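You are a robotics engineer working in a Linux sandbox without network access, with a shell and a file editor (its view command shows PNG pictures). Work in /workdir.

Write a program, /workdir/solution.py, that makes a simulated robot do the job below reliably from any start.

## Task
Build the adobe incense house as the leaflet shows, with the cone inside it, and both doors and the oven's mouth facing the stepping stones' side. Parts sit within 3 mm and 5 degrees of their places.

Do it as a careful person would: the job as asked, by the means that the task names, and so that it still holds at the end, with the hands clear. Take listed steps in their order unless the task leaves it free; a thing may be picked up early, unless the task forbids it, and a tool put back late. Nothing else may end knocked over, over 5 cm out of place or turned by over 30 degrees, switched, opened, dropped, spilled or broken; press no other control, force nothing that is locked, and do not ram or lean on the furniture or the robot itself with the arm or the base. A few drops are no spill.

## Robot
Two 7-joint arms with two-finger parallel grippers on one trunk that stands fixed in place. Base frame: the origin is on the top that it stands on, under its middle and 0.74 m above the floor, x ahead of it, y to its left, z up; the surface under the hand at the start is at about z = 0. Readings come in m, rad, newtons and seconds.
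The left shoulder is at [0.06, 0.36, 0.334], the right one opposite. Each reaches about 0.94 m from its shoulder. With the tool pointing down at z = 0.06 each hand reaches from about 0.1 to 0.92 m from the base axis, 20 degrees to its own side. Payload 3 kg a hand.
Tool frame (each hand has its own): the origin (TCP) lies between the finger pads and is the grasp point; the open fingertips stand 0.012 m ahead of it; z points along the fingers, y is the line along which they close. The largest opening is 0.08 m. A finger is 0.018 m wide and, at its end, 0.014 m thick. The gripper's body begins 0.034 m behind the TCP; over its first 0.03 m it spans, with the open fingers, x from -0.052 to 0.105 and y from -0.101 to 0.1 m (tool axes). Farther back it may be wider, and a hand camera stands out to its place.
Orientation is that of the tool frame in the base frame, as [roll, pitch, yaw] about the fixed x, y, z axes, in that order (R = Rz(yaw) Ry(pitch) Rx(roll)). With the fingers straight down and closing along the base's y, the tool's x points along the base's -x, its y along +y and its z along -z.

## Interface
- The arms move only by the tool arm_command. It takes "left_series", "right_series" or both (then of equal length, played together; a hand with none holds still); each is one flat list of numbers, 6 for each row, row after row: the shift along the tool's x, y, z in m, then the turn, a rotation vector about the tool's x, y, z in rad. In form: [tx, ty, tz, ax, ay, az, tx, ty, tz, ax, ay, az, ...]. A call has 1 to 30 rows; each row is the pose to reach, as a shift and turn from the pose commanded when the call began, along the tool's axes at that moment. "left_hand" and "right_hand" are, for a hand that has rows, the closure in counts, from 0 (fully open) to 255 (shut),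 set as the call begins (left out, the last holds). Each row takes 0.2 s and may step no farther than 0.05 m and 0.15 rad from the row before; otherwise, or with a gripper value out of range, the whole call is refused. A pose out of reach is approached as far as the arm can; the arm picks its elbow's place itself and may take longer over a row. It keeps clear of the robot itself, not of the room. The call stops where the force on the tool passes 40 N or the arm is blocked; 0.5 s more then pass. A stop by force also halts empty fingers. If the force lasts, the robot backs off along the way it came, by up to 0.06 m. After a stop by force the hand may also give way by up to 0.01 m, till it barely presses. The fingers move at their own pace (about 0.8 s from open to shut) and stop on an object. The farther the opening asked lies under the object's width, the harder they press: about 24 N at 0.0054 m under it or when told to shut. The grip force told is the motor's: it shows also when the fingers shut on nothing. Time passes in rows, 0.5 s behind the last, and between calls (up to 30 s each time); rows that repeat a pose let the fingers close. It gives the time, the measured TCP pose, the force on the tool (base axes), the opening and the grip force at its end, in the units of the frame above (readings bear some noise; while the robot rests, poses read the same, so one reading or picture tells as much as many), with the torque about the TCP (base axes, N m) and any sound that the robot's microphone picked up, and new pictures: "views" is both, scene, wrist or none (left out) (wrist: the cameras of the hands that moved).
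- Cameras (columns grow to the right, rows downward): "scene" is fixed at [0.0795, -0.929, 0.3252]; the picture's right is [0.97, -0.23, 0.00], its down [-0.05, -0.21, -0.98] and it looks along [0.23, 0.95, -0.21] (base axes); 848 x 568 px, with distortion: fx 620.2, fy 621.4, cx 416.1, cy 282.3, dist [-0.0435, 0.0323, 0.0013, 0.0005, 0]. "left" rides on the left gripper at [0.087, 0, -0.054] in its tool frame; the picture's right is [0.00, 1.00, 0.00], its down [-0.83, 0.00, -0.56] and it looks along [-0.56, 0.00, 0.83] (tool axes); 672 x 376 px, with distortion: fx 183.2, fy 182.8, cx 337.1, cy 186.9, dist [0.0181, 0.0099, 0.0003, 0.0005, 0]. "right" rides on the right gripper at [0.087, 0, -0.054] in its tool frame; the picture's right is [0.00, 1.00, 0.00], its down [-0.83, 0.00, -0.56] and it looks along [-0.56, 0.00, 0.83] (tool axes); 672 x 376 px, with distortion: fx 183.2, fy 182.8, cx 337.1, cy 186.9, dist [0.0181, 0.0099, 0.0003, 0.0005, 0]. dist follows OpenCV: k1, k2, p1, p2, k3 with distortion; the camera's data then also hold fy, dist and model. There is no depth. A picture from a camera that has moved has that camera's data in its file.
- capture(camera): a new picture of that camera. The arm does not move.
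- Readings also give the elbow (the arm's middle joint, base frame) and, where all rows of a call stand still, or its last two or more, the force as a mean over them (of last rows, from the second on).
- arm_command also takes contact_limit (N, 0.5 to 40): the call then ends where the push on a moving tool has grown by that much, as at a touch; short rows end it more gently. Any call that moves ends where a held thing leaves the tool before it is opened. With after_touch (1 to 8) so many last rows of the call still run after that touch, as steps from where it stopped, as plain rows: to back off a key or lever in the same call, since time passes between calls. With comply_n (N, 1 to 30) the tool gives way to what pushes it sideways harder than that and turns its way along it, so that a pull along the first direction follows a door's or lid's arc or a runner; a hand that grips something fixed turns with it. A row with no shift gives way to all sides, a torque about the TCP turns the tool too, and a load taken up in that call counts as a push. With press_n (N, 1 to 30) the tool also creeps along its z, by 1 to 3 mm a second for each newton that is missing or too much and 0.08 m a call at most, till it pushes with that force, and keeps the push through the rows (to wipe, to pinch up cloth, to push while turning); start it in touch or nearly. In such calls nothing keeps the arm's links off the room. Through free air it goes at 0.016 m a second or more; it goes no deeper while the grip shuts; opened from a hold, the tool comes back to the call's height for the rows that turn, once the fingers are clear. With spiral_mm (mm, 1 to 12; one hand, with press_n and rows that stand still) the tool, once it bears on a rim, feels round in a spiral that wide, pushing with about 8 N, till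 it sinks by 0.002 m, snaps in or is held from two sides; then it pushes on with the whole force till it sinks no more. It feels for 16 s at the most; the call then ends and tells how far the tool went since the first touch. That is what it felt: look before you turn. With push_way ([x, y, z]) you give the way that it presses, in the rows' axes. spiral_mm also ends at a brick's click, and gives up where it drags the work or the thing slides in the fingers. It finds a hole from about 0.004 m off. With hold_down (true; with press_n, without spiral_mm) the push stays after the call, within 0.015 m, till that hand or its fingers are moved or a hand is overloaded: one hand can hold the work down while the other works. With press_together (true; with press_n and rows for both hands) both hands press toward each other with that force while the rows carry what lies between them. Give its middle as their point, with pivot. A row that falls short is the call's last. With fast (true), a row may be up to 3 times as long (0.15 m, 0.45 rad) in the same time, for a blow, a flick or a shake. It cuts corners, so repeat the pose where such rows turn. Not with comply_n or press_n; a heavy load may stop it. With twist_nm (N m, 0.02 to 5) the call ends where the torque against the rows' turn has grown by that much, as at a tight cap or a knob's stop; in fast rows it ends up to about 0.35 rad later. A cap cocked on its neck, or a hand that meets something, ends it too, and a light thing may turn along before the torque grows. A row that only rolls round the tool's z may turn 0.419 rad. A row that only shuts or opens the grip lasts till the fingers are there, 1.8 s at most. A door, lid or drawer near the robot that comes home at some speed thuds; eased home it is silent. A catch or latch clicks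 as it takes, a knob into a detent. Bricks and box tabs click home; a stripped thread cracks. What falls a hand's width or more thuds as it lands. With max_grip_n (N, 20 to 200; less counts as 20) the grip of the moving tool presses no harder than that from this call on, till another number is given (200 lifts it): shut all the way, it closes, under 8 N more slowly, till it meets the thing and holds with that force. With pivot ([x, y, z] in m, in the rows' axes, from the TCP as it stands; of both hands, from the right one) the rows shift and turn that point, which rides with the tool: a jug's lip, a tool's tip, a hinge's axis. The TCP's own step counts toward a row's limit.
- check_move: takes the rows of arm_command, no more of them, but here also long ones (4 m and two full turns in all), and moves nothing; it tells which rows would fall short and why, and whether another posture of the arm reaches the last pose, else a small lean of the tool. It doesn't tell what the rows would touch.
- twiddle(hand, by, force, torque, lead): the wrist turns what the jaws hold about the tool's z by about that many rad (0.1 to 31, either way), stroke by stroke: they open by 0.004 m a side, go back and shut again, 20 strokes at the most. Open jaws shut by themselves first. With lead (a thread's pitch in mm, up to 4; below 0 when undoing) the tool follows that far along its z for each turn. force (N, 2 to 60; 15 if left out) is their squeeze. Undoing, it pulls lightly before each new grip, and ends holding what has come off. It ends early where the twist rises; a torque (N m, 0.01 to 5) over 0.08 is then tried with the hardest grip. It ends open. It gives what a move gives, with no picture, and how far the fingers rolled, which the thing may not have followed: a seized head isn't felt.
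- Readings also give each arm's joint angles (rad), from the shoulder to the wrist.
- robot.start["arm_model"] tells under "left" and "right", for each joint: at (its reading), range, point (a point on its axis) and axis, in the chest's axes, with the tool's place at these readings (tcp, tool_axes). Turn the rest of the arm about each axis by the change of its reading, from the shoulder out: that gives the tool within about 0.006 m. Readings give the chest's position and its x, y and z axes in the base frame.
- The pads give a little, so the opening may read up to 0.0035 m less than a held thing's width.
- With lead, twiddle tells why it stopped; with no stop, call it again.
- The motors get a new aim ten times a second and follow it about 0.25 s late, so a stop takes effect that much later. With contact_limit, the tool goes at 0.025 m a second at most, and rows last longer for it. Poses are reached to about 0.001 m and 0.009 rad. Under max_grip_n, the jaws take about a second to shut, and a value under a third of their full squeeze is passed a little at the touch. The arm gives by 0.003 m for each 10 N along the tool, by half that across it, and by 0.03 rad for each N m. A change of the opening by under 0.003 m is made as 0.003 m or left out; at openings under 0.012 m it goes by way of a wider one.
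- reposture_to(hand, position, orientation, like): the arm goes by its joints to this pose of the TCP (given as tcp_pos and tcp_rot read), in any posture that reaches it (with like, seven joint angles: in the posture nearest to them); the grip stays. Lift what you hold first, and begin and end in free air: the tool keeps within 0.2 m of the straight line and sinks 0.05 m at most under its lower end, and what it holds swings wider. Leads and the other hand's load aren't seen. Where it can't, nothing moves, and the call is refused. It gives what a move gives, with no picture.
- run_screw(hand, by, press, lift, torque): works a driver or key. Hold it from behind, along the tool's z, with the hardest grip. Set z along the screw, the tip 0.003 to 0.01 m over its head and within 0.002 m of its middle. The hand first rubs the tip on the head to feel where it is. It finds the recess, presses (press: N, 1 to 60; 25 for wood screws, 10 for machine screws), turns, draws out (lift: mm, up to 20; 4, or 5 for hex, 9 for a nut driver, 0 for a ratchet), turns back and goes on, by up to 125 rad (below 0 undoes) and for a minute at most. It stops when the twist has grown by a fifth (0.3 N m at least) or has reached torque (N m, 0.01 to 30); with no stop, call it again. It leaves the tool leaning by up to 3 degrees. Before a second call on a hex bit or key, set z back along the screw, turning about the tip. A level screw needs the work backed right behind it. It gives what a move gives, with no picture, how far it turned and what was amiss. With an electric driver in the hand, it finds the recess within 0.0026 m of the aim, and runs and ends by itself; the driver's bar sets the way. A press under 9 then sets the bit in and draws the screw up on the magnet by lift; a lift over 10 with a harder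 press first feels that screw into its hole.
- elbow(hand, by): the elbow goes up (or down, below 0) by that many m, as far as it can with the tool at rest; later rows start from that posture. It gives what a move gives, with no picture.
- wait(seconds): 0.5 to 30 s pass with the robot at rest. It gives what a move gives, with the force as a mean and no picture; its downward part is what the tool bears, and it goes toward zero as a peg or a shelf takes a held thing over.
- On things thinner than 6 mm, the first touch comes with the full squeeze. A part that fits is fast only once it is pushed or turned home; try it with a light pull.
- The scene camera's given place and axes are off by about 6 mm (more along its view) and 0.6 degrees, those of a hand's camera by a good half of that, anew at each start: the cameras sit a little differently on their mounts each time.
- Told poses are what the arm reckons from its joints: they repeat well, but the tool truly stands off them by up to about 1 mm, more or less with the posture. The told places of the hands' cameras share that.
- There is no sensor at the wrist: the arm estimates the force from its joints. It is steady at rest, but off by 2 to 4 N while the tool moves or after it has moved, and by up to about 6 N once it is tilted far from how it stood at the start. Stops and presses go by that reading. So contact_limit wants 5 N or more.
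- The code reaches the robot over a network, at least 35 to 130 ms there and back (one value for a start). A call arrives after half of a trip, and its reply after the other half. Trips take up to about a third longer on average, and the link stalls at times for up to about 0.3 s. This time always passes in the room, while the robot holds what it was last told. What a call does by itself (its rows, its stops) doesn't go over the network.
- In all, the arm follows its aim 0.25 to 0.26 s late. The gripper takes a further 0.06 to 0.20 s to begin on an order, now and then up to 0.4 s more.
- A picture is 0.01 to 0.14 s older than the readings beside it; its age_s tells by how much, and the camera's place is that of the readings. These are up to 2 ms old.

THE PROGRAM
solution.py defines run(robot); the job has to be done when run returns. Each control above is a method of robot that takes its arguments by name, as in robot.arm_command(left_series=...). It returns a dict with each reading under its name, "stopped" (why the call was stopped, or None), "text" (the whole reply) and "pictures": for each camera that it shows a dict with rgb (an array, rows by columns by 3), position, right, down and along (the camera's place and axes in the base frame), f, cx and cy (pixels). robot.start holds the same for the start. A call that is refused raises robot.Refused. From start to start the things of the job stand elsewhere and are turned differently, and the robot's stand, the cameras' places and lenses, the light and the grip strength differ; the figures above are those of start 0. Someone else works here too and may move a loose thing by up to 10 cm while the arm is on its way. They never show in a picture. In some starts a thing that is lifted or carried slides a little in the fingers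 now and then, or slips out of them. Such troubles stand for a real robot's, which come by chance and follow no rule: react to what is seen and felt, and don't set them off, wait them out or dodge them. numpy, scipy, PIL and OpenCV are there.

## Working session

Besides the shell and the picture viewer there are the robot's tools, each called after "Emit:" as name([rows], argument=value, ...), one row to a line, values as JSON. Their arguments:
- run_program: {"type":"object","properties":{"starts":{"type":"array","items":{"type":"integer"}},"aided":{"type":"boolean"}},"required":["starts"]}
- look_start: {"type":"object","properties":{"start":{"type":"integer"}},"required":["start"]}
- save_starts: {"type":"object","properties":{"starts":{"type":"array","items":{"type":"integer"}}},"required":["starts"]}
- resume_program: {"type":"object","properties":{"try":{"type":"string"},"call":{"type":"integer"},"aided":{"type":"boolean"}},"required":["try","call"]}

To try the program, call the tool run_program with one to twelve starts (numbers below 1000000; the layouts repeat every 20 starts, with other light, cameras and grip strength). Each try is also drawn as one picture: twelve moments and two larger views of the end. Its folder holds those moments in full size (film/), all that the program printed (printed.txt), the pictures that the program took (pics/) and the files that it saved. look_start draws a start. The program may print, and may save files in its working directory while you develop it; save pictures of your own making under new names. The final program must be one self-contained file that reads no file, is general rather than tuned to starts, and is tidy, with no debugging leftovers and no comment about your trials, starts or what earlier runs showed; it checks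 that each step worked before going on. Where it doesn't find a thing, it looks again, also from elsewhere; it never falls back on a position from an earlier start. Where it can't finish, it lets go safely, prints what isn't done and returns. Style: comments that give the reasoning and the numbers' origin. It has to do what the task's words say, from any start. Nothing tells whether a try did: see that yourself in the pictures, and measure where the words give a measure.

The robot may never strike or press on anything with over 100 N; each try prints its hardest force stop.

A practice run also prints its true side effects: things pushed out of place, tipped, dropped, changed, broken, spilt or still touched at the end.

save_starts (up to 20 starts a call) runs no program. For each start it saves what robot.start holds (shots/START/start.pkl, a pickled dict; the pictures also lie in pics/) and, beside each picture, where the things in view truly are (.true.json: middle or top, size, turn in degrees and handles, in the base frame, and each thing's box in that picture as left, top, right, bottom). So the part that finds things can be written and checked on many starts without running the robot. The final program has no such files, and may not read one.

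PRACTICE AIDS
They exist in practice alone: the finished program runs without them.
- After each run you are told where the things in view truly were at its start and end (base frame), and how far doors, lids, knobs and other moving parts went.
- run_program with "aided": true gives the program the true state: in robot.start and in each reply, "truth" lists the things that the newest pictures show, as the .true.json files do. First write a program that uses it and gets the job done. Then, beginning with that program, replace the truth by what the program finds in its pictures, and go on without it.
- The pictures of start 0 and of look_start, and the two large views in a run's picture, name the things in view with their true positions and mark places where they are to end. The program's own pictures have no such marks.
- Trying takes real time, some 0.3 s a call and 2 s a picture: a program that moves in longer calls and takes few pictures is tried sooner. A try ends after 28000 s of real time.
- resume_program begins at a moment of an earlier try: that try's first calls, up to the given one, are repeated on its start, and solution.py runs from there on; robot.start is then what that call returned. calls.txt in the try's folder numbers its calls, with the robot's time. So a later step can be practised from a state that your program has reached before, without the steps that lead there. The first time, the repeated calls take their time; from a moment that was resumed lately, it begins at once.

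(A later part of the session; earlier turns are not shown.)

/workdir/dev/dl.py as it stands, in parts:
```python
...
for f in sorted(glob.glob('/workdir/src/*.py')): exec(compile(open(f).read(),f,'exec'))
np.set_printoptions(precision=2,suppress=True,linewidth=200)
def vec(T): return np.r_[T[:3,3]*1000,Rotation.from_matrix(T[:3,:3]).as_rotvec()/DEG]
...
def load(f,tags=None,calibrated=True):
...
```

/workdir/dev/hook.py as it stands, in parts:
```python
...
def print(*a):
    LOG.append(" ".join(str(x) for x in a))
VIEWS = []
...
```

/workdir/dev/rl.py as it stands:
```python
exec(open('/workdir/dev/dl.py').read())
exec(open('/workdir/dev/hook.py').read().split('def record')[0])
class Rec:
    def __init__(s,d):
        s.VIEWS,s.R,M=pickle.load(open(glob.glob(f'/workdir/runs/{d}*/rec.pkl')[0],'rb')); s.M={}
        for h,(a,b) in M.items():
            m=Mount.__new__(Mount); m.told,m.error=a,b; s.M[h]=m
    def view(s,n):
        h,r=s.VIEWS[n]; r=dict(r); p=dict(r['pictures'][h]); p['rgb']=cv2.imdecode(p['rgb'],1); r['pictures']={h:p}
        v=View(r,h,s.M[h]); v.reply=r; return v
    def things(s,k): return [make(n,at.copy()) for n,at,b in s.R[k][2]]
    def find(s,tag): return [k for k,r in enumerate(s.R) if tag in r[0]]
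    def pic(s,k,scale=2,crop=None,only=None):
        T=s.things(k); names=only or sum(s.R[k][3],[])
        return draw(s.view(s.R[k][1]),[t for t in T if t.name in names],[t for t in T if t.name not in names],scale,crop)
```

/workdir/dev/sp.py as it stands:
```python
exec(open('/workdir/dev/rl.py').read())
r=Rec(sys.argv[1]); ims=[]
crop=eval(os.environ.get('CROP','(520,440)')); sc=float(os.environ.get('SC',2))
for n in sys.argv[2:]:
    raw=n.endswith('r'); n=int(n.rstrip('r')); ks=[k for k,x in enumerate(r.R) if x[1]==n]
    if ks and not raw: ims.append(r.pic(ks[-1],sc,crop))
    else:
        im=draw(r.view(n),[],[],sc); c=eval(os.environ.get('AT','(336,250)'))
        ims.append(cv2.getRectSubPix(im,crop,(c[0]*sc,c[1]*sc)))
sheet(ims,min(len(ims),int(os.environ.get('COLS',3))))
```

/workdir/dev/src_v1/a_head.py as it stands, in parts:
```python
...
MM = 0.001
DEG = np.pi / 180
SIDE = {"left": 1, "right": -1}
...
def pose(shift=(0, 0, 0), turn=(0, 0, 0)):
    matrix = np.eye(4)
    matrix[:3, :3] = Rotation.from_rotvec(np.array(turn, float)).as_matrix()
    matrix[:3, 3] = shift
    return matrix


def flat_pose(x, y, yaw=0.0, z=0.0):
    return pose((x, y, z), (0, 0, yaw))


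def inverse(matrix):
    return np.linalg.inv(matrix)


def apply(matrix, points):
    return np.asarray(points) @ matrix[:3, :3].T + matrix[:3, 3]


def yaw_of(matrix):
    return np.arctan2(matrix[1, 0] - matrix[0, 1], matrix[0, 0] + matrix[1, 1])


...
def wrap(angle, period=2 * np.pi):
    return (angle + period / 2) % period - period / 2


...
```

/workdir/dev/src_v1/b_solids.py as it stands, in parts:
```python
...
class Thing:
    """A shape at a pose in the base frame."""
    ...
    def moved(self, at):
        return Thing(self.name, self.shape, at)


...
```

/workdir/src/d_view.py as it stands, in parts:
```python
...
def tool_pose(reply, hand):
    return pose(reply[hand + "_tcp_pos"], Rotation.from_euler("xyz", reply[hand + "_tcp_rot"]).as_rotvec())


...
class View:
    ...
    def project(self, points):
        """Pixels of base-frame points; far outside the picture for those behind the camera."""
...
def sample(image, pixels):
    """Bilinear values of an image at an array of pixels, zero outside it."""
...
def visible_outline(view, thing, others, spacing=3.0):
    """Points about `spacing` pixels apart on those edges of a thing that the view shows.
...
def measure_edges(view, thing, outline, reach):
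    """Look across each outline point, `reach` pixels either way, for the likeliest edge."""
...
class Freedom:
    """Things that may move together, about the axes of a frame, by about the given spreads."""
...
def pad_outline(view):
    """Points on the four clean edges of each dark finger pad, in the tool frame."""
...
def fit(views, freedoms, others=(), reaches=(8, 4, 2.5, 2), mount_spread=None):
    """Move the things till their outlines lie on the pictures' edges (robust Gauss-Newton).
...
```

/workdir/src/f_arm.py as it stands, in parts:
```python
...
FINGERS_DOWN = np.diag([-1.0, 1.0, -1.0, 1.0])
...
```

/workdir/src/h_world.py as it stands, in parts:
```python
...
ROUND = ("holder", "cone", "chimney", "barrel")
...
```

View /workdir/pics/a.png

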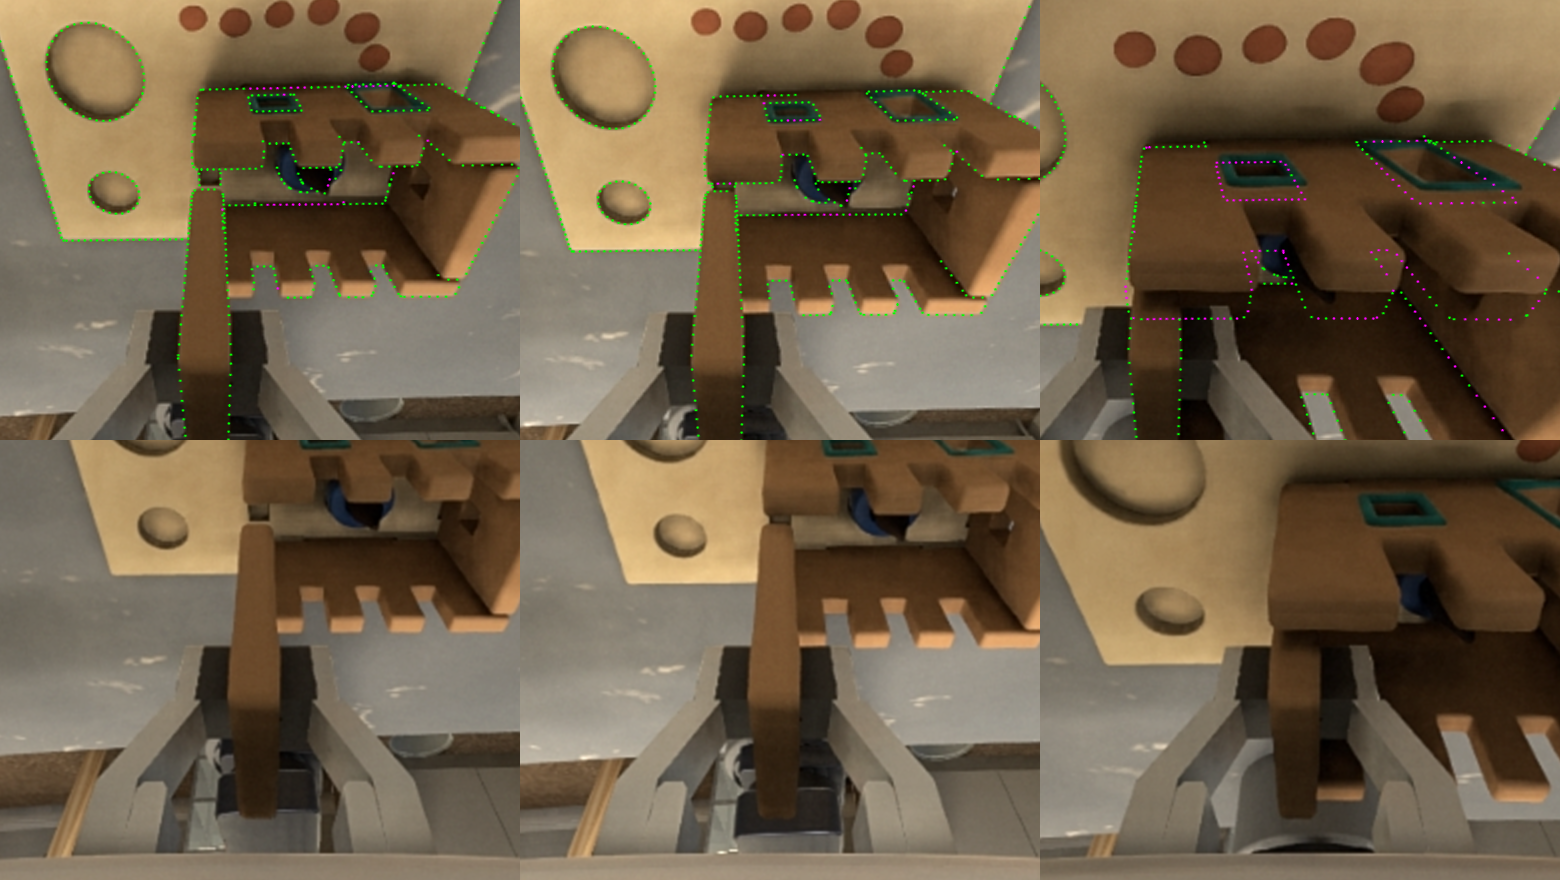

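```bash
cd /workdir && cat > dev/err.py <<'E'
exec(open('/workdir/dev/rl.py').read())
NAMES={'plinth':'plinth','holder':'holder','cone':'cone','door wall':'door wall','plain wall':'plain wall','short wall':'short wall','beam':'beam','roof':'flat roof','room':'room','chimney':'chimney','oven':'oven','cactus':'cactus'}
def truths(d):
    C=pickle.load(open(glob.glob(f'/workdir/runs/{d}/calls.pkl')[0],'rb'))
    return [c[3]['truth'] if isinstance(c[3]['truth'],list) else c[3]['truth']['things'] for c in C if c[0]=='capture']
def match(T,thing):
    m=[t for t in T if NAMES[thing.name] in t['name'] and 'leaflet' not in t['name'] and 'board' not in t['name']]
    return min(m,key=lambda t:np.linalg.norm(np.array(t['centre'])-thing.centre)) if m else None
def errors(d):
    r=Rec(d+'/..//'+d) if 0 else Rec(d); TT=truths(d)
    for k,(tag,n,items,fr) in enumerate(r.R):
        tool=tool_pose(r.VIEWS[n][1],r.VIEWS[n][0]); op=r.VIEWS[n][1][r.VIEWS[n][0]+'_grip_force']>5
        ax=flat_pose(0,0,yaw_of(tool@FINGERS_DOWN))[:3,:3]
        T=r.things(k); part=min([t for t in T if t.name==fr[-1][0]],key=lambda t:np.linalg.norm(t.centre-tool[:3,3])); pl=[t for t in T if t.name=='plinth'][0]
        a,b=match(TT[n],part),match(TT[n],pl)
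        if not a: continue
        e=(part.centre-a['centre'])@ax*1000; ey=wrap(yaw_of(part.at)/DEG-a['yaw'],180 if part.name!='oven' else 360)
        if b and tag.startswith('house'):
            truepl=flat_pose(*b['centre'][:2],b['yaw']*DEG); p=(pl.at[:3,3]-np.r_[b['centre'][:2],0])@ax*1000
        else: p=None
        yield d,n,tag,op,part.name,e,ey,p,tool
if __name__=='__main__':
    rows=[x for d in sys.argv[1:] for x in errors(d)]
    for kind in NAMES:
        for what in ('hover','low','held','left'):
            R=[x for x in rows if x[4]==kind and {'hover':x[2].startswith('measure') and x[8][2,3]>0.1,'low':x[2].startswith('measure') and x[8][2,3]<0.1,'held':x[3] and x[7] is not None,'left':not x[3] and x[7] is not None}[what]]
            if not R: continue
            E=np.array([x[5] for x in R]); s=f"{kind:11s}{what:6s}{len(R):3d} abs {E.mean(0)} sd {E.std(0)}"
            if R[0][7] is not None:
                P=np.array([x[7] for x in R]); s+=f" plinth {P.mean(0)} rel {(E-P).mean(0)} sd {(E-P).std(0)}"
            if kind not in ROUND: y=np.array([x[6] for x in R]); s+=f" yaw {y.mean():.1f} {y.std():.1f}"
            print(s)
E
sed -i 's/precision=2,suppress=True,linewidth=200)/precision=1,suppress=True,linewidth=200,floatmode="fixed",sign=" ")/' dev/dl.py; sed -i 's/^np.set_printoptions.*/np.set_printoptions(precision=1, suppress=True, linewidth=200, floatmode="fixed", sign=" ")/' dev/hook.py; python3 dev/err.py 015_start1 015_start3 015_start4 015_start5 015_start7 015_start8
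```

```text
holder     hover   6 abs [ 0.7  0.1 -0.2] sd [ 0.5  0.3  0.0]
holder     low     6 abs [ 0.7  0.2  0.6] sd [ 0.5  0.3  0.3]
holder     held   16 abs [ 2.0  0.3 -0.1] sd [ 0.6  0.4  0.5] plinth [ 0.6  0.2  0.1] rel [ 1.3  0.1 -0.2] sd [ 0.7  0.3  0.4]
holder     left    6 abs [ 1.0  0.0 -0.0] sd [ 0.7  0.3  0.3] plinth [ 0.7  0.1  0.2] rel [ 0.4 -0.1 -0.2] sd [ 0.6  0.2  0.2]
cone       hover   6 abs [ 0.7 -0.2 -0.0] sd [ 0.6  0.3  0.0]
cone       low     6 abs [ 1.1 -0.2  0.2] sd [ 0.5  0.3  0.1]
cone       held   12 abs [ 1.4  0.0  0.2] sd [ 0.5  0.5  0.4] plinth [ 0.4 -0.0  0.0] rel [ 1.0  0.1  0.2] sd [ 0.5  0.4  0.4]
cone       left    6 abs [ 1.1 -0.4 -0.4] sd [ 0.4  0.3  0.2] plinth [ 0.4 -0.1 -0.0] rel [ 0.7 -0.3 -0.4] sd [ 0.5  0.2  0.1]
door wall  hover   4 abs [ 0.8  0.6  0.1] sd [ 0.4  0.2  0.1] yaw -0.0 0.2
door wall  low     4 abs [ 0.5  0.5  0.5] sd [ 0.3  0.2  0.1] yaw -0.1 0.1
door wall  held    8 abs [ 0.1  0.4  0.6] sd [ 0.2  0.3  0.4] plinth [-0.0 -0.3  0.0] rel [ 0.1  0.7  0.6] sd [ 0.3  0.4  0.4] yaw 0.0 0.3
door wall  left    4 abs [ 0.2  0.5  0.5] sd [ 0.3  0.3  0.6] plinth [ 0.1 -0.3 -0.1] rel [ 0.1  0.8  0.6] sd [ 0.2  0.4  0.7] yaw 0.0 0.2
plain wall hover   4 abs [ 0.5 -0.2  0.3] sd [ 0.3  0.3  0.0] yaw -0.1 0.2
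plain wall low     4 abs [ 0.3 -0.2  0.5] sd [ 0.3  0.3  0.1] yaw -0.1 0.1
plain wall held    8 abs [ 0.3  0.1  0.5] sd [ 0.3  0.2  0.4] plinth [ 0.1 -0.1 -0.1] rel [ 0.3  0.2  0.6] sd [ 0.4  0.4  0.5] yaw -0.1 0.2
plain wall left    4 abs [ 0.4 -0.3 -0.0] sd [ 0.3  0.4  0.2] plinth [ 0.1 -0.3 -0.2] rel [ 0.3  0.0  0.2] sd [ 0.3  0.3  0.2] yaw -0.3 0.2
short wall hover   8 abs [ 0.3 -0.0  0.3] sd [ 0.4  0.3  0.1] yaw 0.0 0.2
short wall low     8 abs [ 0.4 -0.1  0.2] sd [ 0.5  0.3  0.1] yaw 0.0 0.1
short wall held   26 abs [ 1.3 -0.0 -0.5] sd [ 0.4  0.3  0.5] plinth [-0.0 -0.1 -0.0] rel [ 1.3  0.1 -0.5] sd [ 0.6  0.3  0.6] yaw -0.1 0.3
short wall left    8 abs [ 0.9 -0.1 -0.1] sd [ 0.4  0.3  1.3] plinth [-0.1 -0.1 -0.1] rel [ 1.0 -0.0  0.0] sd [ 0.5  0.3  1.2] yaw 0.2 0.3
beam       hover  22 abs [ 0.3 -0.2 -0.1] sd [ 0.4  0.4  0.1] yaw -0.0 0.3
beam       low    33 abs [ 0.0 -2.2 -0.0] sd [  4.1  11.9   0.1] yaw -0.1 0.6
beam       held   23 abs [ 1.0 -0.0  0.7] sd [ 0.9  0.3  0.9] plinth [ 0.1 -0.1 -0.1] rel [ 0.9  0.1  0.8] sd [ 0.8  0.4  1.0] yaw 0.0 0.3
beam       left    9 abs [-1.8  0.3  3.3] sd [ 6.7  0.2  6.8] plinth [ 0.1 -0.1 -0.1] rel [-1.9  0.3  3.4] sd [ 6.9  0.3  6.9] yaw -0.1 0.4
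roof       hover   2 abs [ 0.7  0.0 -0.9] sd [ 0.3  0.3  0.0] yaw 0.2 0.1
roof       low     2 abs [ 0.7 -0.1 -0.4] sd [ 0.4  0.3  0.1] yaw 0.3 0.1
roof       held    4 abs [ 0.6  0.3  0.1] sd [ 0.4  0.3  0.3] plinth [ 0.4  0.2 -0.2] rel [ 0.2  0.1  0.3] sd [ 0.6  0.3  0.5] yaw 0.1 0.3
roof       left    2 abs [ 0.1  0.1 -0.5] sd [ 0.3  0.6  0.0] plinth [ 0.1  0.1  0.4] rel [ 0.0 -0.1 -0.9] sd [ 0.2  0.5  0.1] yaw -0.2 0.2
room       hover   3 abs [-0.3 -0.5  0.2] sd [ 0.5  0.7  0.1] yaw -0.0 0.3
room       low     3 abs [ 0.2 -0.7  0.8] sd [ 0.2  0.8  0.5] yaw 0.1 0.4
room       held    4 abs [ 0.4 -0.1  0.7] sd [ 0.4  0.4  0.3] plinth [ 0.1 -0.2 -0.1] rel [ 0.3  0.1  0.8] sd [ 0.4  0.4  0.2] yaw 0.2 0.2
room       left    2 abs [ 0.1  0.3  0.5] sd [ 0.3  0.5  0.5] plinth [-0.1 -0.2 -0.2] rel [ 0.2  0.5  0.7] sd [ 0.3  0.4  0.4] yaw 0.5 0.2
chimney    hover   2 abs [-27.7  -2.0  -0.1] sd [ 28.7   2.1   0.0]
chimney    low     1 abs [ 0.5  0.3  0.7] sd [ 0.0  0.0  0.0]
chimney    held    2 abs [ 0.0  0.2  1.1] sd [ 0.2  0.2  0.0] plinth [ 0.1 -0.1  0.3] rel [-0.0  0.4  0.7] sd [ 0.2  0.1  0.0]
chimney    left    1 abs [-0.7  0.1  1.0] sd [ 0.0  0.0  0.0] plinth [-0.2 -0.2  0.4] rel [-0.6  0.3  0.6] sd [ 0.0  0.0  0.0]
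oven       hover   2 abs [ 0.8  0.1  0.0] sd [ 0.0  0.4  0.0] yaw 0.1 0.3
oven       low     3 abs [ 0.9 -0.1  0.6] sd [ 0.2  0.3  0.0] yaw 0.0 0.3
oven       held    2 abs [ 0.8 -0.2  0.6] sd [ 0.2  0.2  0.1] plinth [-0.3  0.2  0.4] rel [ 1.1 -0.4  0.2] sd [ 0.3  0.0  0.0] yaw 0.2 0.0
oven       left    1 abs [ 0.8 -0.9  0.2] sd [ 0.0  0.0  0.0] plinth [-0.5 -0.2  0.3] rel [ 1.3 -0.7 -0.0] sd [ 0.0  0.0  0.0] yaw 0.1 0.0
cactus     hover   1 abs [ 0.4  0.4  0.2] sd [ 0.0  0.0  0.0] yaw -5.1 0.0
cactus     low     1 abs [ 0.1  0.5  0.5] sd [ 0.0  0.0  0.0] yaw -7.4 0.0
cactus     held    2 abs [ 0.7  0.1  1.1] sd [ 0.1  0.3  0.0] plinth [ 0.6 -0.2  0.2] rel [ 0.1  0.3  0.9] sd [ 0.3  0.3  0.2] yaw -8.0 0.3
cactus     left    1 abs [-0.2  0.0  0.6] sd [ 0.0  0.0  0.0] plinth [ 0.7  0.0 -0.2] rel [-0.9 -0.0  0.8] sd [ 0.0  0.0  0.0] yaw -7.6 0.0
```

```bash
cd /workdir && CROP="(520,440)" SC=4 python3 dev/sp.py 015_start7 19 20 21 43 44 56
```

```text
(no output)
```

View /workdir/pics/a.png

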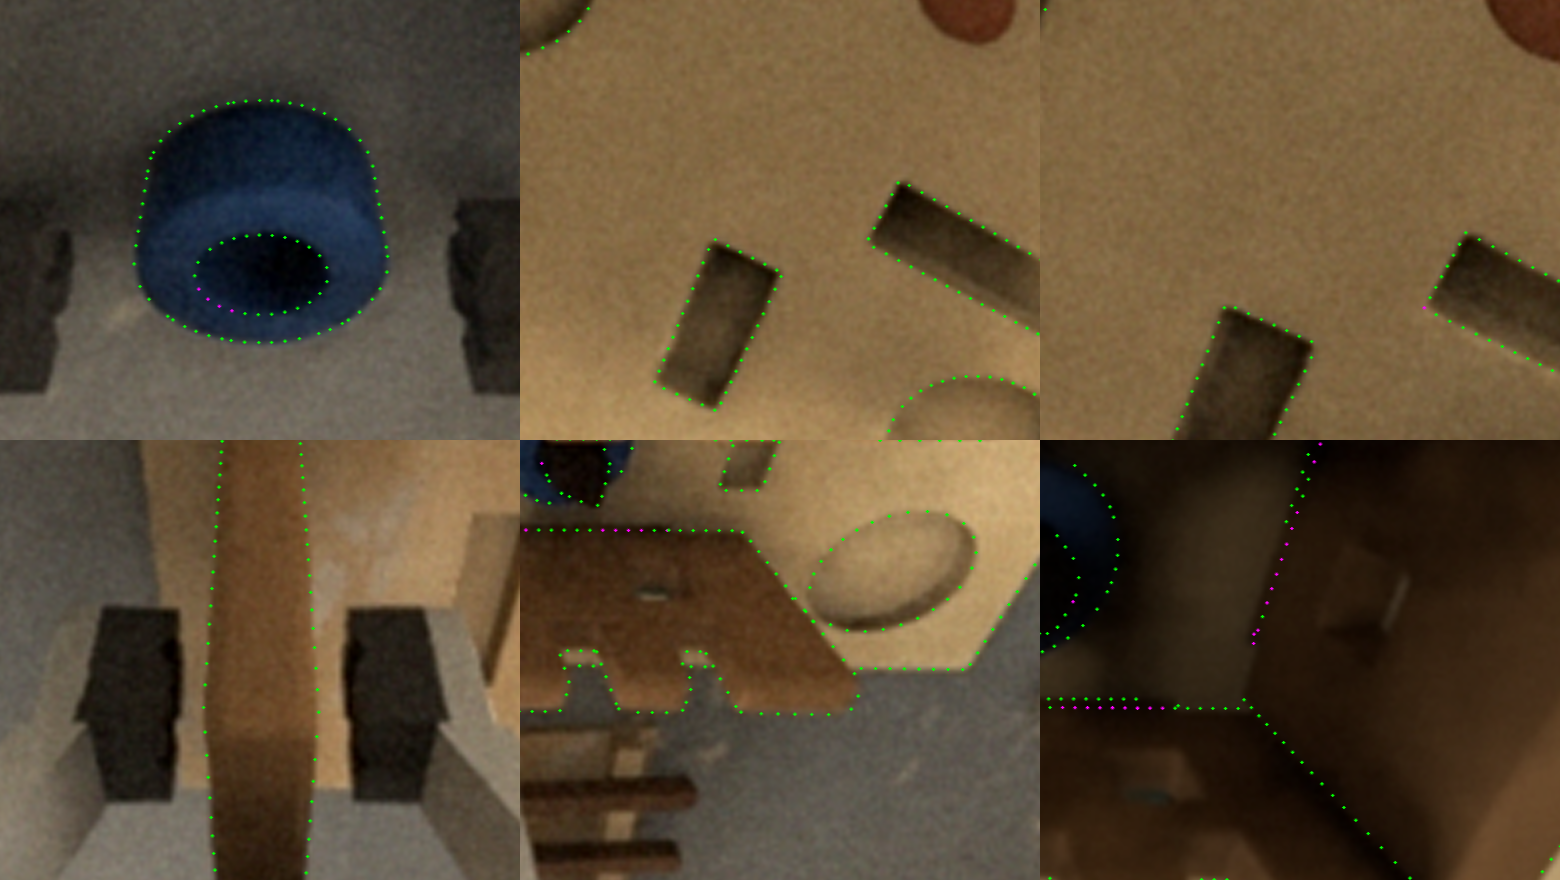

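```bash
cd /workdir && cat > dev/res.py <<'E'
# mean edge residual (px, outward positive) against local contrast, for well-fitted outlines
exec(open('/workdir/dev/err.py').read().split("if __name__")[0])
out=[]
for d in sys.argv[1:]:
    r=Rec(d)
    for k,(tag,n,items,fr) in enumerate(r.R):
        if n>47: break
        v=r.view(n); T=r.things(k); names=set(sum(fr,[]))
        for t in T:
            if t.name not in names: continue
            o=visible_outline(v,t,[u for u in T if u is not t])
            if not len(o[0]): continue
            P=apply(t.at,o[0]); px=v.project(P); row=[]
            nn,tg,w=measure_edges(v,t,o,2)
            im=v.rgb.astype(np.float32); a=sample(im,tg-2.5*nn).mean(1); b=sample(im,tg+2.5*nn).mean(1)
            prof=np.array([sample(im,tg+s*nn).mean(1) for s in np.arange(-4,4.1,0.5)]).T
            for i in np.nonzero(w>0.5)[0]: out.append((d,v.hand,tag.split()[0],t.name,o[5][i],((tg-px)*nn).sum(1)[i],a[i],b[i],np.linalg.norm(P[i]-v.eye),prof[i]))
pickle.dump(out,open('/tmp/res.pkl','wb'))
E
export OMP_NUM_THREADS=1 OPENBLAS_NUM_THREADS=1; time python3 dev/res.py 015_start1 015_start3 015_start4 015_start5 015_start7 015_start8; cat > dev/res2.py <<'E'
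import pickle,numpy as np,collections
np.set_printoptions(precision=2,suppress=True,linewidth=200)
O=pickle.load(open('/tmp/res.pkl','rb'))
G=collections.defaultdict(list)
for o in O: G[o[3],o[4] if o[3]=='plinth' and (o[4]==0 or o[4]>6) else -1 if o[3]!='holder' else o[4],o[2]].append(o)
for k in sorted(G):
    g=G[k]; m=np.array([x[5] for x in g]); c=np.log(np.array([(x[7]+3)/(x[6]+3) for x in g])); ok=abs(m)<1.3
    if len(g)>150: print(k,len(g),f"res {np.median(m[ok]):.2f} logcontrast {np.median(c):.2f} slope {np.polyfit(c[ok],m[ok],1)[0]:.2f} dist {np.median([x[8] for x in g])*1000:.0f}")
for d in sorted({(o[0],o[1]) for o in O}):
    g=[o for o in O if (o[0],o[1])==d and abs(np.log((o[7]+3)/(o[6]+3)))>0.7]
    if g:
        P=np.array([(o[9] if o[7]>o[6] else o[9][::-1]) for o in g]); P=(P-P[:,:1])/(P[:,-1:]-P[:,:1]); print(d,len(g),np.median(P,0)[2:-2])
E
python3 dev/res2.py
```

```text
('cone', -1, 'house') 1024 res 0.05 logcontrast 1.71 slope -0.09 dist 133
('cone', -1, 'measure') 393 res 0.02 logcontrast 1.86 slope 0.17 dist 111
('door wall', -1, 'house') 5812 res -0.03 logcontrast 0.21 slope 0.04 dist 144
('door wall', -1, 'measure') 1230 res 0.20 logcontrast 0.27 slope -0.04 dist 104
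('holder', np.int64(0), 'house') 1749 res 0.01 logcontrast 0.67 slope 0.04 dist 137
('holder', np.int64(0), 'measure') 579 res -0.22 logcontrast 0.53 slope -0.23 dist 113
('holder', np.int64(1), 'house') 828 res -0.00 logcontrast -1.40 slope -0.01 dist 117
('holder', np.int64(1), 'measure') 257 res 0.01 logcontrast -1.19 slope -0.01 dist 109
('plain wall', -1, 'house') 4186 res -0.02 logcontrast 0.19 slope -0.05 dist 128
('plain wall', -1, 'measure') 1143 res -0.02 logcontrast 0.21 slope 0.02 dist 102
('plinth', np.int64(0), 'house') 13606 res -0.08 logcontrast -0.48 slope -0.05 dist 167
('plinth', np.int64(7), 'house') 2704 res -0.01 logcontrast -0.70 slope 0.01 dist 127
('plinth', np.int64(8), 'house') 1842 res -0.10 logcontrast -0.74 slope -0.06 dist 154
('plinth', np.int64(9), 'house') 1554 res 0.09 logcontrast -0.83 slope 0.01 dist 160
('plinth', np.int64(10), 'house') 2292 res 0.05 logcontrast -0.77 slope -0.18 dist 127
('plinth', np.int64(11), 'house') 680 res -0.10 logcontrast -1.05 slope -0.07 dist 125
('plinth', np.int64(12), 'house') 2891 res -0.16 logcontrast -0.53 slope -0.14 dist 146
('plinth', np.int64(13), 'house') 1787 res -0.10 logcontrast -0.57 slope -0.14 dist 145
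('short wall', -1, 'house') 1809 res 0.03 logcontrast -0.04 slope -0.07 dist 102
('short wall', -1, 'measure') 1405 res -0.10 logcontrast 0.29 slope -0.10 dist 103
('015_start1', 'left') 1032 [-0.01 -0.02 -0.02  0.01  0.1   0.26  0.46  0.67  0.84  0.93  0.98  0.99  1.  ]
('015_start1', 'right') 2277 [-0.01 -0.02 -0.02 -0.03  0.01  0.18  0.46  0.72  0.9   0.96  0.98  0.98  0.99]
('015_start3', 'left') 2188 [-0.03 -0.04 -0.05 -0.05 -0.02  0.16  0.42  0.71  0.9   0.96  0.98  0.98  0.99]
('015_start3', 'right') 1557 [-0.03 -0.04 -0.06 -0.05  0.02  0.19  0.43  0.66  0.81  0.91  0.95  0.97  0.98]
('015_start4', 'left') 801 [-0.02 -0.03 -0.04 -0.04  0.    0.17  0.45  0.73  0.91  0.98  0.99  0.99  0.99]
('015_start4', 'right') 2665 [-0.01 -0.01  0.    0.05  0.14  0.29  0.45  0.62  0.76  0.86  0.93  0.96  0.98]
('015_start5', 'left') 550 [-0.02 -0.03 -0.02  0.02  0.11  0.25  0.44  0.62  0.78  0.88  0.94  0.97  0.99]
('015_start5', 'right') 757 [-0.02 -0.02 -0.03 -0.02  0.05  0.22  0.46  0.68  0.83  0.92  0.96  0.97  0.98]
('015_start7', 'right') 3417 [-0.01 -0.02 -0.03 -0.01  0.06  0.23  0.46  0.69  0.86  0.94  0.98  0.98  0.99]
('015_start8', 'left') 1094 [-0.01 -0.01 -0.01 -0.    0.06  0.23  0.47  0.7   0.86  0.93  0.97  0.98  0.99]
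real	0m12.682s
user	0m12.252s
sys	0m0.416s
```

```bash
cd /workdir && cat > dev/ba.py <<'E'
# plinth scale/inset + mount from all close views of a hand
exec(open('/workdir/dev/err.py').read().split("if __name__")[0])
from scipy.optimize import least_squares
for d in sys.argv[1:]:
    r=Rec(d)
    for hand,cal in (('left',(6,7,8)),('right',(15,16,17))):
        T0=r.things(0); jobs=[(n,T0) for n in cal+tuple(range(cal[0]-6,cal[0]))]+[(x[1],r.things(k)) for k,x in enumerate(r.R) if x[0].startswith('house') and r.VIEWS[x[1]][0]==hand and x[1]<46]
        D=[]
        for n,T in jobs:
            v=r.view(n); t=[u for u in T if u.name=='plinth'][0]; oth=[u for u in T if u is not t]
            t=t.moved(t.at); f=Freedom([t],t.at,[1*MM]*3,[0.3*DEG]*3)
            o=visible_outline(v,t,oth)
            if len(o[0])<100: continue
            fit([v],[f],oth,(3,2)); o=visible_outline(v,t,oth); nn,tg,w=measure_edges(v,t,o,2); ok=(w>0.3)&((o[5]==0)|(o[5]>6))
            D.append((v,o[0][ok],o[2][ok],o[5][ok],nn[ok],tg[ok],w[ok]))
        P0=[u for u in T0 if u.name=='plinth'][0].at; P0=flat_pose(*P0[:2,3],yaw_of(P0)); E0=r.M[hand].error.copy()
        def res(p):
            r.M[hand].error=E0@pose(p[:3]*MM,p[3:6]*DEG); at=P0@pose(p[6:9]*MM,(0,0,p[9]*DEG)); out=[]
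            for j,(v,P,O,num,nn,tg,w) in enumerate(D):
                q=p[14+7*j:21+7*j]; tool=v.tool; v.tool=tool@pose(q[:3]*MM,q[3:6]*DEG)
                Q=P*(1+p[10]/100,1+p[10]/100,1)-(num==0)[:,None]*O*p[11]*MM+(num>6)[:,None]*(np.array([0,0,p[12]*MM])+O*p[13]*MM)
                m=((tg-v.project(apply(at,Q)))*nn).sum(1)-q[6]; v.tool=tool
                out+=[np.sqrt(w)*m/np.sqrt(1+(m/0.6)**2)/1.0,q[:3]/0.3,q[3:6]/0.1,q[6:]/0.3]
            v=D[0][0]; o=pad_outline(v); th=Thing('pads',None,v.tool)
            out.append(((PADS[1]-v.project(apply(v.tool,o[0])))*PADS[0]).sum(1).clip(-1,1)*PADS[2]*PW)
            return np.concatenate(out+[p[:3]/5,p[3:6]/0.5,p[8:9]/1.0])
        v=D[0][0]; PADS=measure_edges(v,Thing('pads',None,v.tool),pad_outline(v),2); PW=float(os.environ.get('PW',1))
        s=least_squares(res,np.zeros(14+7*len(D)),diff_step=None,x_scale='jac'); p=s.x; sig=np.sqrt(np.diag(np.linalg.inv(s.jac.T@s.jac)))
        dm=(r.M[hand].told@E0)[:3,:3]@p[:3]; r.M[hand].error=E0
        with np.printoptions(precision=2): print(d[4:],hand[0],len(D),'cam shift in tool',dm,'rot',p[3:6],'z',p[8:9],'scale,inset,markz,markin',p[10:14],'±',sig[10:14],flush=True)
E
export OMP_NUM_THREADS=1 OPENBLAS_NUM_THREADS=1; (python3 dev/ba.py 015_start1 015_start3 015_start4 > /tmp/a.txt &) ; python3 dev/ba.py 015_start5 015_start7 015_start8; sleep 15; cat /tmp/a.txt
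```

```text
start5 l 10 cam shift in tool [ 0.06  0.20 -0.08] rot [ 0.00 -0.09  0.07] z [ 0.36] scale,inset,markz,markin [ 0.04  0.21 -0.31  0.06] ± [ 0.16  0.08  0.11  0.07]
start5 r 10 cam shift in tool [ 0.25  0.20 -0.06] rot [-0.02 -0.05  0.03] z [ 0.58] scale,inset,markz,markin [ 0.01  0.07 -0.03 -0.00] ± [ 0.15  0.07  0.11  0.05]
start7 l 7 cam shift in tool [-0.14 -0.02  0.11] rot [-0.03 -0.00 -0.01] z [ 0.50] scale,inset,markz,markin [-0.19  0.14 -0.23  0.09] ± [ 0.16  0.09  0.14  0.08]
start7 r 25 cam shift in tool [-0.05  0.03  0.02] rot [-0.00 -0.05  0.05] z [ 0.26] scale,inset,markz,markin [ 0.00  0.16 -0.13 -0.01] ± [ 0.11  0.04  0.05  0.03]
start8 l 14 cam shift in tool [ 0.01  0.11  0.05] rot [-0.03 -0.02  0.07] z [ 0.61] scale,inset,markz,markin [-0.03  0.35 -0.39 -0.02] ± [ 0.14  0.07  0.11  0.04]
start8 r 7 cam shift in tool [ 0.01  0.02  0.03] rot [-0.02 -0.02 -0.02] z [ 0.23] scale,inset,markz,markin [ 0.03  0.13 -0.25  0.10] ± [ 0.16  0.09  0.14  0.09]
start1 l 14 cam shift in tool [ 0.27 -0.08 -0.01] rot [-0.09  0.05  0.01] z [ 0.75] scale,inset,markz,markin [ 0.09  0.50 -0.86 -0.08] ± [ 0.14  0.08  0.13  0.06]
start1 r 16 cam shift in tool [ 0.07  0.09  0.05] rot [-0.04 -0.08  0.05] z [ 0.20] scale,inset,markz,markin [ 0.05  0.06  0.10 -0.05] ± [ 0.14  0.05  0.06  0.04]
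start3 l 17 cam shift in tool [ 0.18 -0.31  0.24] rot [-0.15  0.11 -0.07] z [ 0.18] scale,inset,markz,markin [-0.07  0.16 -0.06 -0.08] ± [ 0.11  0.06  0.10  0.05]
start3 r 13 cam shift in tool [-0.14  0.14 -0.04] rot [ 0.05 -0.05  0.04] z [ 0.00] scale,inset,markz,markin [ 0.04  0.03  0.03  0.11] ± [ 0.13  0.06  0.09  0.05]
start4 l 11 cam shift in tool [ 0.10  0.28  0.05] rot [-0.05 -0.10  0.05] z [ 0.56] scale,inset,markz,markin [ 0.03  0.36 -0.46 -0.06] ± [ 0.14  0.07  0.12  0.07]
```

```bash
cd /workdir && cat > dev/slide.py <<'E'
# true pose of a held thing in the tool frame, whenever it changes
exec(open('/workdir/dev/dl.py').read())
for d in sys.argv[1:]:
  for f in sorted(glob.glob(f'/workdir/runs/{d}/calls.pkl')):
    C=pickle.load(open(f,'rb')); ref={}; n=0
    for i,c in enumerate(C):
        r=c[3]
        if 'truth' not in r or 'left_tcp_pos' not in r or c[0]=='capture': continue
        T=r['truth'] if isinstance(r['truth'],list) else r['truth']['things']
        for h in SIDE:
            if r[h+'_grip_force']<5: ref.pop(h,None); continue
            tool=tool_pose(r,h)
            if h not in ref:
                t=min(T,key=lambda t:np.linalg.norm(np.array(t['centre'])-tool[:3,3])) if T else None
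                if t and np.linalg.norm(np.array(t['centre'])-tool[:3,3])<0.06: ref[h]=(t['name'],apply(inverse(tool),t['centre']),t['tilt'],tool); n+=1
                continue
            m=[t for t in T if t['name']==ref[h][0]]
            if not m: continue
            t=min(m,key=lambda t:np.linalg.norm(np.array(t['centre'])-tool[:3,3])); p=apply(inverse(tool),t['centre'])
            if np.linalg.norm(p-ref[h][1])>0.0022 or abs(t['tilt']-ref[h][2])>2.5:
                print(f.split('/')[-2],'call',i+1,'line',c[1],c[0],h,t['name'],'moved',(p-ref[h][1])*1000,'tilt',ref[h][2],t['tilt'],'tool z',round(tool[2,3],3),'open',r[h+'_grip_width'],str(r.get('stopped'))[:60]); ref[h]=(t['name'],p,t['tilt'],tool)
    print(f.split('/')[-2],n,'grips')
E
python3 dev/slide.py '015*'
```

```text
015_start1 call 290 line 156 arm_command left roof beam moved [-0.2  0.0  2.5] tilt 0 4 tool z 0.112 open 0.009 None
015_start1 call 300 line 166 arm_command left roof beam moved [ 0.0  0.3 -2.1] tilt 4 0 tool z 0.067 open 0.009 None
015_start1 8 grips
015_start3 19 grips
015_start4 call 456 line 267 arm_command right upper room moved [-0.1  0.1 -0.4] tilt 0 3 tool z 0.115 open 0.0418 None
015_start4 11 grips
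015_start5 2 grips
015_start7 call 96 line 35 arm_command right incense holder moved [ 1.3 -0.2 -0.4] tilt 0 10 tool z 0.033 open 0.0311 stopped in row 8 (right hand): the force on the tool changed
015_start7 call 100 line 41 arm_command right incense holder moved [-0.2  0.0 -0.0] tilt 10 5 tool z 0.036 open 0.0311 None
015_start7 call 102 line 43 arm_command right incense holder moved [-0.1 -0.6 -0.5] tilt 5 9 tool z 0.034 open 0.0311 stopped in row 5 (right hand): the force on the tool changed
015_start7 call 106 line 49 arm_command right incense holder moved [ 0.2  0.2 -0.1] tilt 9 3 tool z 0.037 open 0.0311 None
015_start7 call 120 line 66 arm_command right incense holder moved [-0.6  0.3 -0.1] tilt 3 0 tool z 0.028 open 0.0311 None
015_start7 call 348 line 218 arm_command left roof beam moved [ 0.1 -1.4 -1.7] tilt 0 0 tool z 0.067 open 0.0094 None
015_start7 call 421 line 266 arm_command right roof beam moved [ 2.8  0.3 -4.0] tilt 0 4 tool z 0.069 open 0.009 None
015_start7 14 grips
015_start8 2 grips
```

```bash
cd /workdir && ls && wc -l src/* && cat build.py && cat dev/hook.py
```

```text
build.py
dev
pics
runs
shots
solution.py
src
start0
tr.py
   52 src/a_head.py
  127 src/b_solids.py
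  127 src/c_shapes.py
  284 src/d_view.py
  185 src/e_find.py
  174 src/f_arm.py
  236 src/g_plan.py
  212 src/h_world.py
  389 src/i_job.py
 1786 total
import glob,sys
src=''.join(open(f).read() for f in sorted(glob.glob('/workdir/src/*.py')))
if 'final' in sys.argv:
    src=''.join(l for l in src.splitlines(True) if not l.rstrip().endswith('# DEV'))
else:
    src+=open('/workdir/dev/hook.py').read()
    for f in sys.argv[1:]: src+=open(f).read()
compile(src,'solution.py','exec'); open('/workdir/solution.py','w').write(src); print(len(src.splitlines()),'lines')


# ---------------- development only
import pickle, time, traceback, builtins, re
np.set_printoptions(precision=1, suppress=True, linewidth=200, floatmode="fixed", sign=" ")
RECORDS = []
def show(a):
    a = np.asarray(a)
    v = np.r_[a[:3, 3] * 1000, Rotation.from_matrix(a[:3, :3]).as_rotvec() / DEG] if a.ndim == 2 else np.r_[a[:3] * 1000, a[3:] / DEG]
    return "[" + " ".join(f"{x:.1f}" for x in v) + "]"
def show_check(hand, rows, reply):
    t = reply[hand + " hand would fall short"]; m = re.search(r"\(row (\d+): ([^;]*); ([^;]*)", t)
    print("   check:", hand, f"{m.group(1)}/{len(rows)}", show(rows[int(m.group(1)) - 1]), m.group(2), m.group(3)) if m else print("   check:", t)
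def record(tag, view, world, freedoms):
    print("    ", tag, f"#{view.number}" if view is not None else "", *[f"| {f.things[0].name} {f.seen:.0f} {f.support:.2f} {show(f.total)}" for f in freedoms])
    if view is not None:
        RECORDS.append((tag, view.number, [(i.name, i.at.copy(), None if i.base is None else i.base.name) for i in world.items if i.found], [[i.name for i in f.things] for f in freedoms]))
LOG = []
def print(*a):
    LOG.append(" ".join(str(x) for x in a))
VIEWS = []
_view_init = View.__init__
def _init(self, reply, hand, mount):
    _view_init(self, reply, hand, mount)
    self.number = len(VIEWS)
    r = dict(reply); p = dict(r["pictures"][hand]); p["rgb"] = cv2.imencode(".png", p["rgb"])[1]; r["pictures"] = {hand: p}
    VIEWS.append((hand, r))
View.__init__ = _init
_Builder_init = Builder.__init__
def _binit(self, robot):
    _Builder_init(self, robot); globals()["B"] = self
Builder.__init__ = _binit
CALLS = []
class Spy:
    def __init__(self, robot): self._r = robot
    def __getattr__(self, name):
        f = getattr(self._r, name)
        if name in ("start", "Refused"): return f
        def g(**k):
            r = f(**k); CALLS.append((name, len(LOG), k, {a: b for a, b in r.items() if a != "pictures"}))
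            if r.get("stopped") or any("sound" in a or "heard" in a for a in r): print("      call", len(CALLS), name, r.get("stopped"), [(a, r[a]) for a in r if "sound" in a or "heard" in a])
            return r
        return g
_run = run
def run(robot):
    t0 = time.time()
    try:
        _run(Spy(robot))
    except Exception:
        print("CRASH " + traceback.format_exc())
    finally:
        pickle.dump((VIEWS, RECORDS, {a.hand: (a.mount.told, a.mount.error) for a in B.arms}), open("rec.pkl", "wb"))
        pickle.dump(CALLS, open("calls.pkl", "wb"))
        open("log.txt", "w").write("\n".join(LOG) + "\n")
        builtins.print("real", round(time.time() - t0), "cpu", round(time.process_time()), "seated", len(B.world.seated), "troubles", sum("TROUBLE" in l for l in LOG), [l[:80] for l in LOG if l.startswith(("Not done", "CRASH"))])
```

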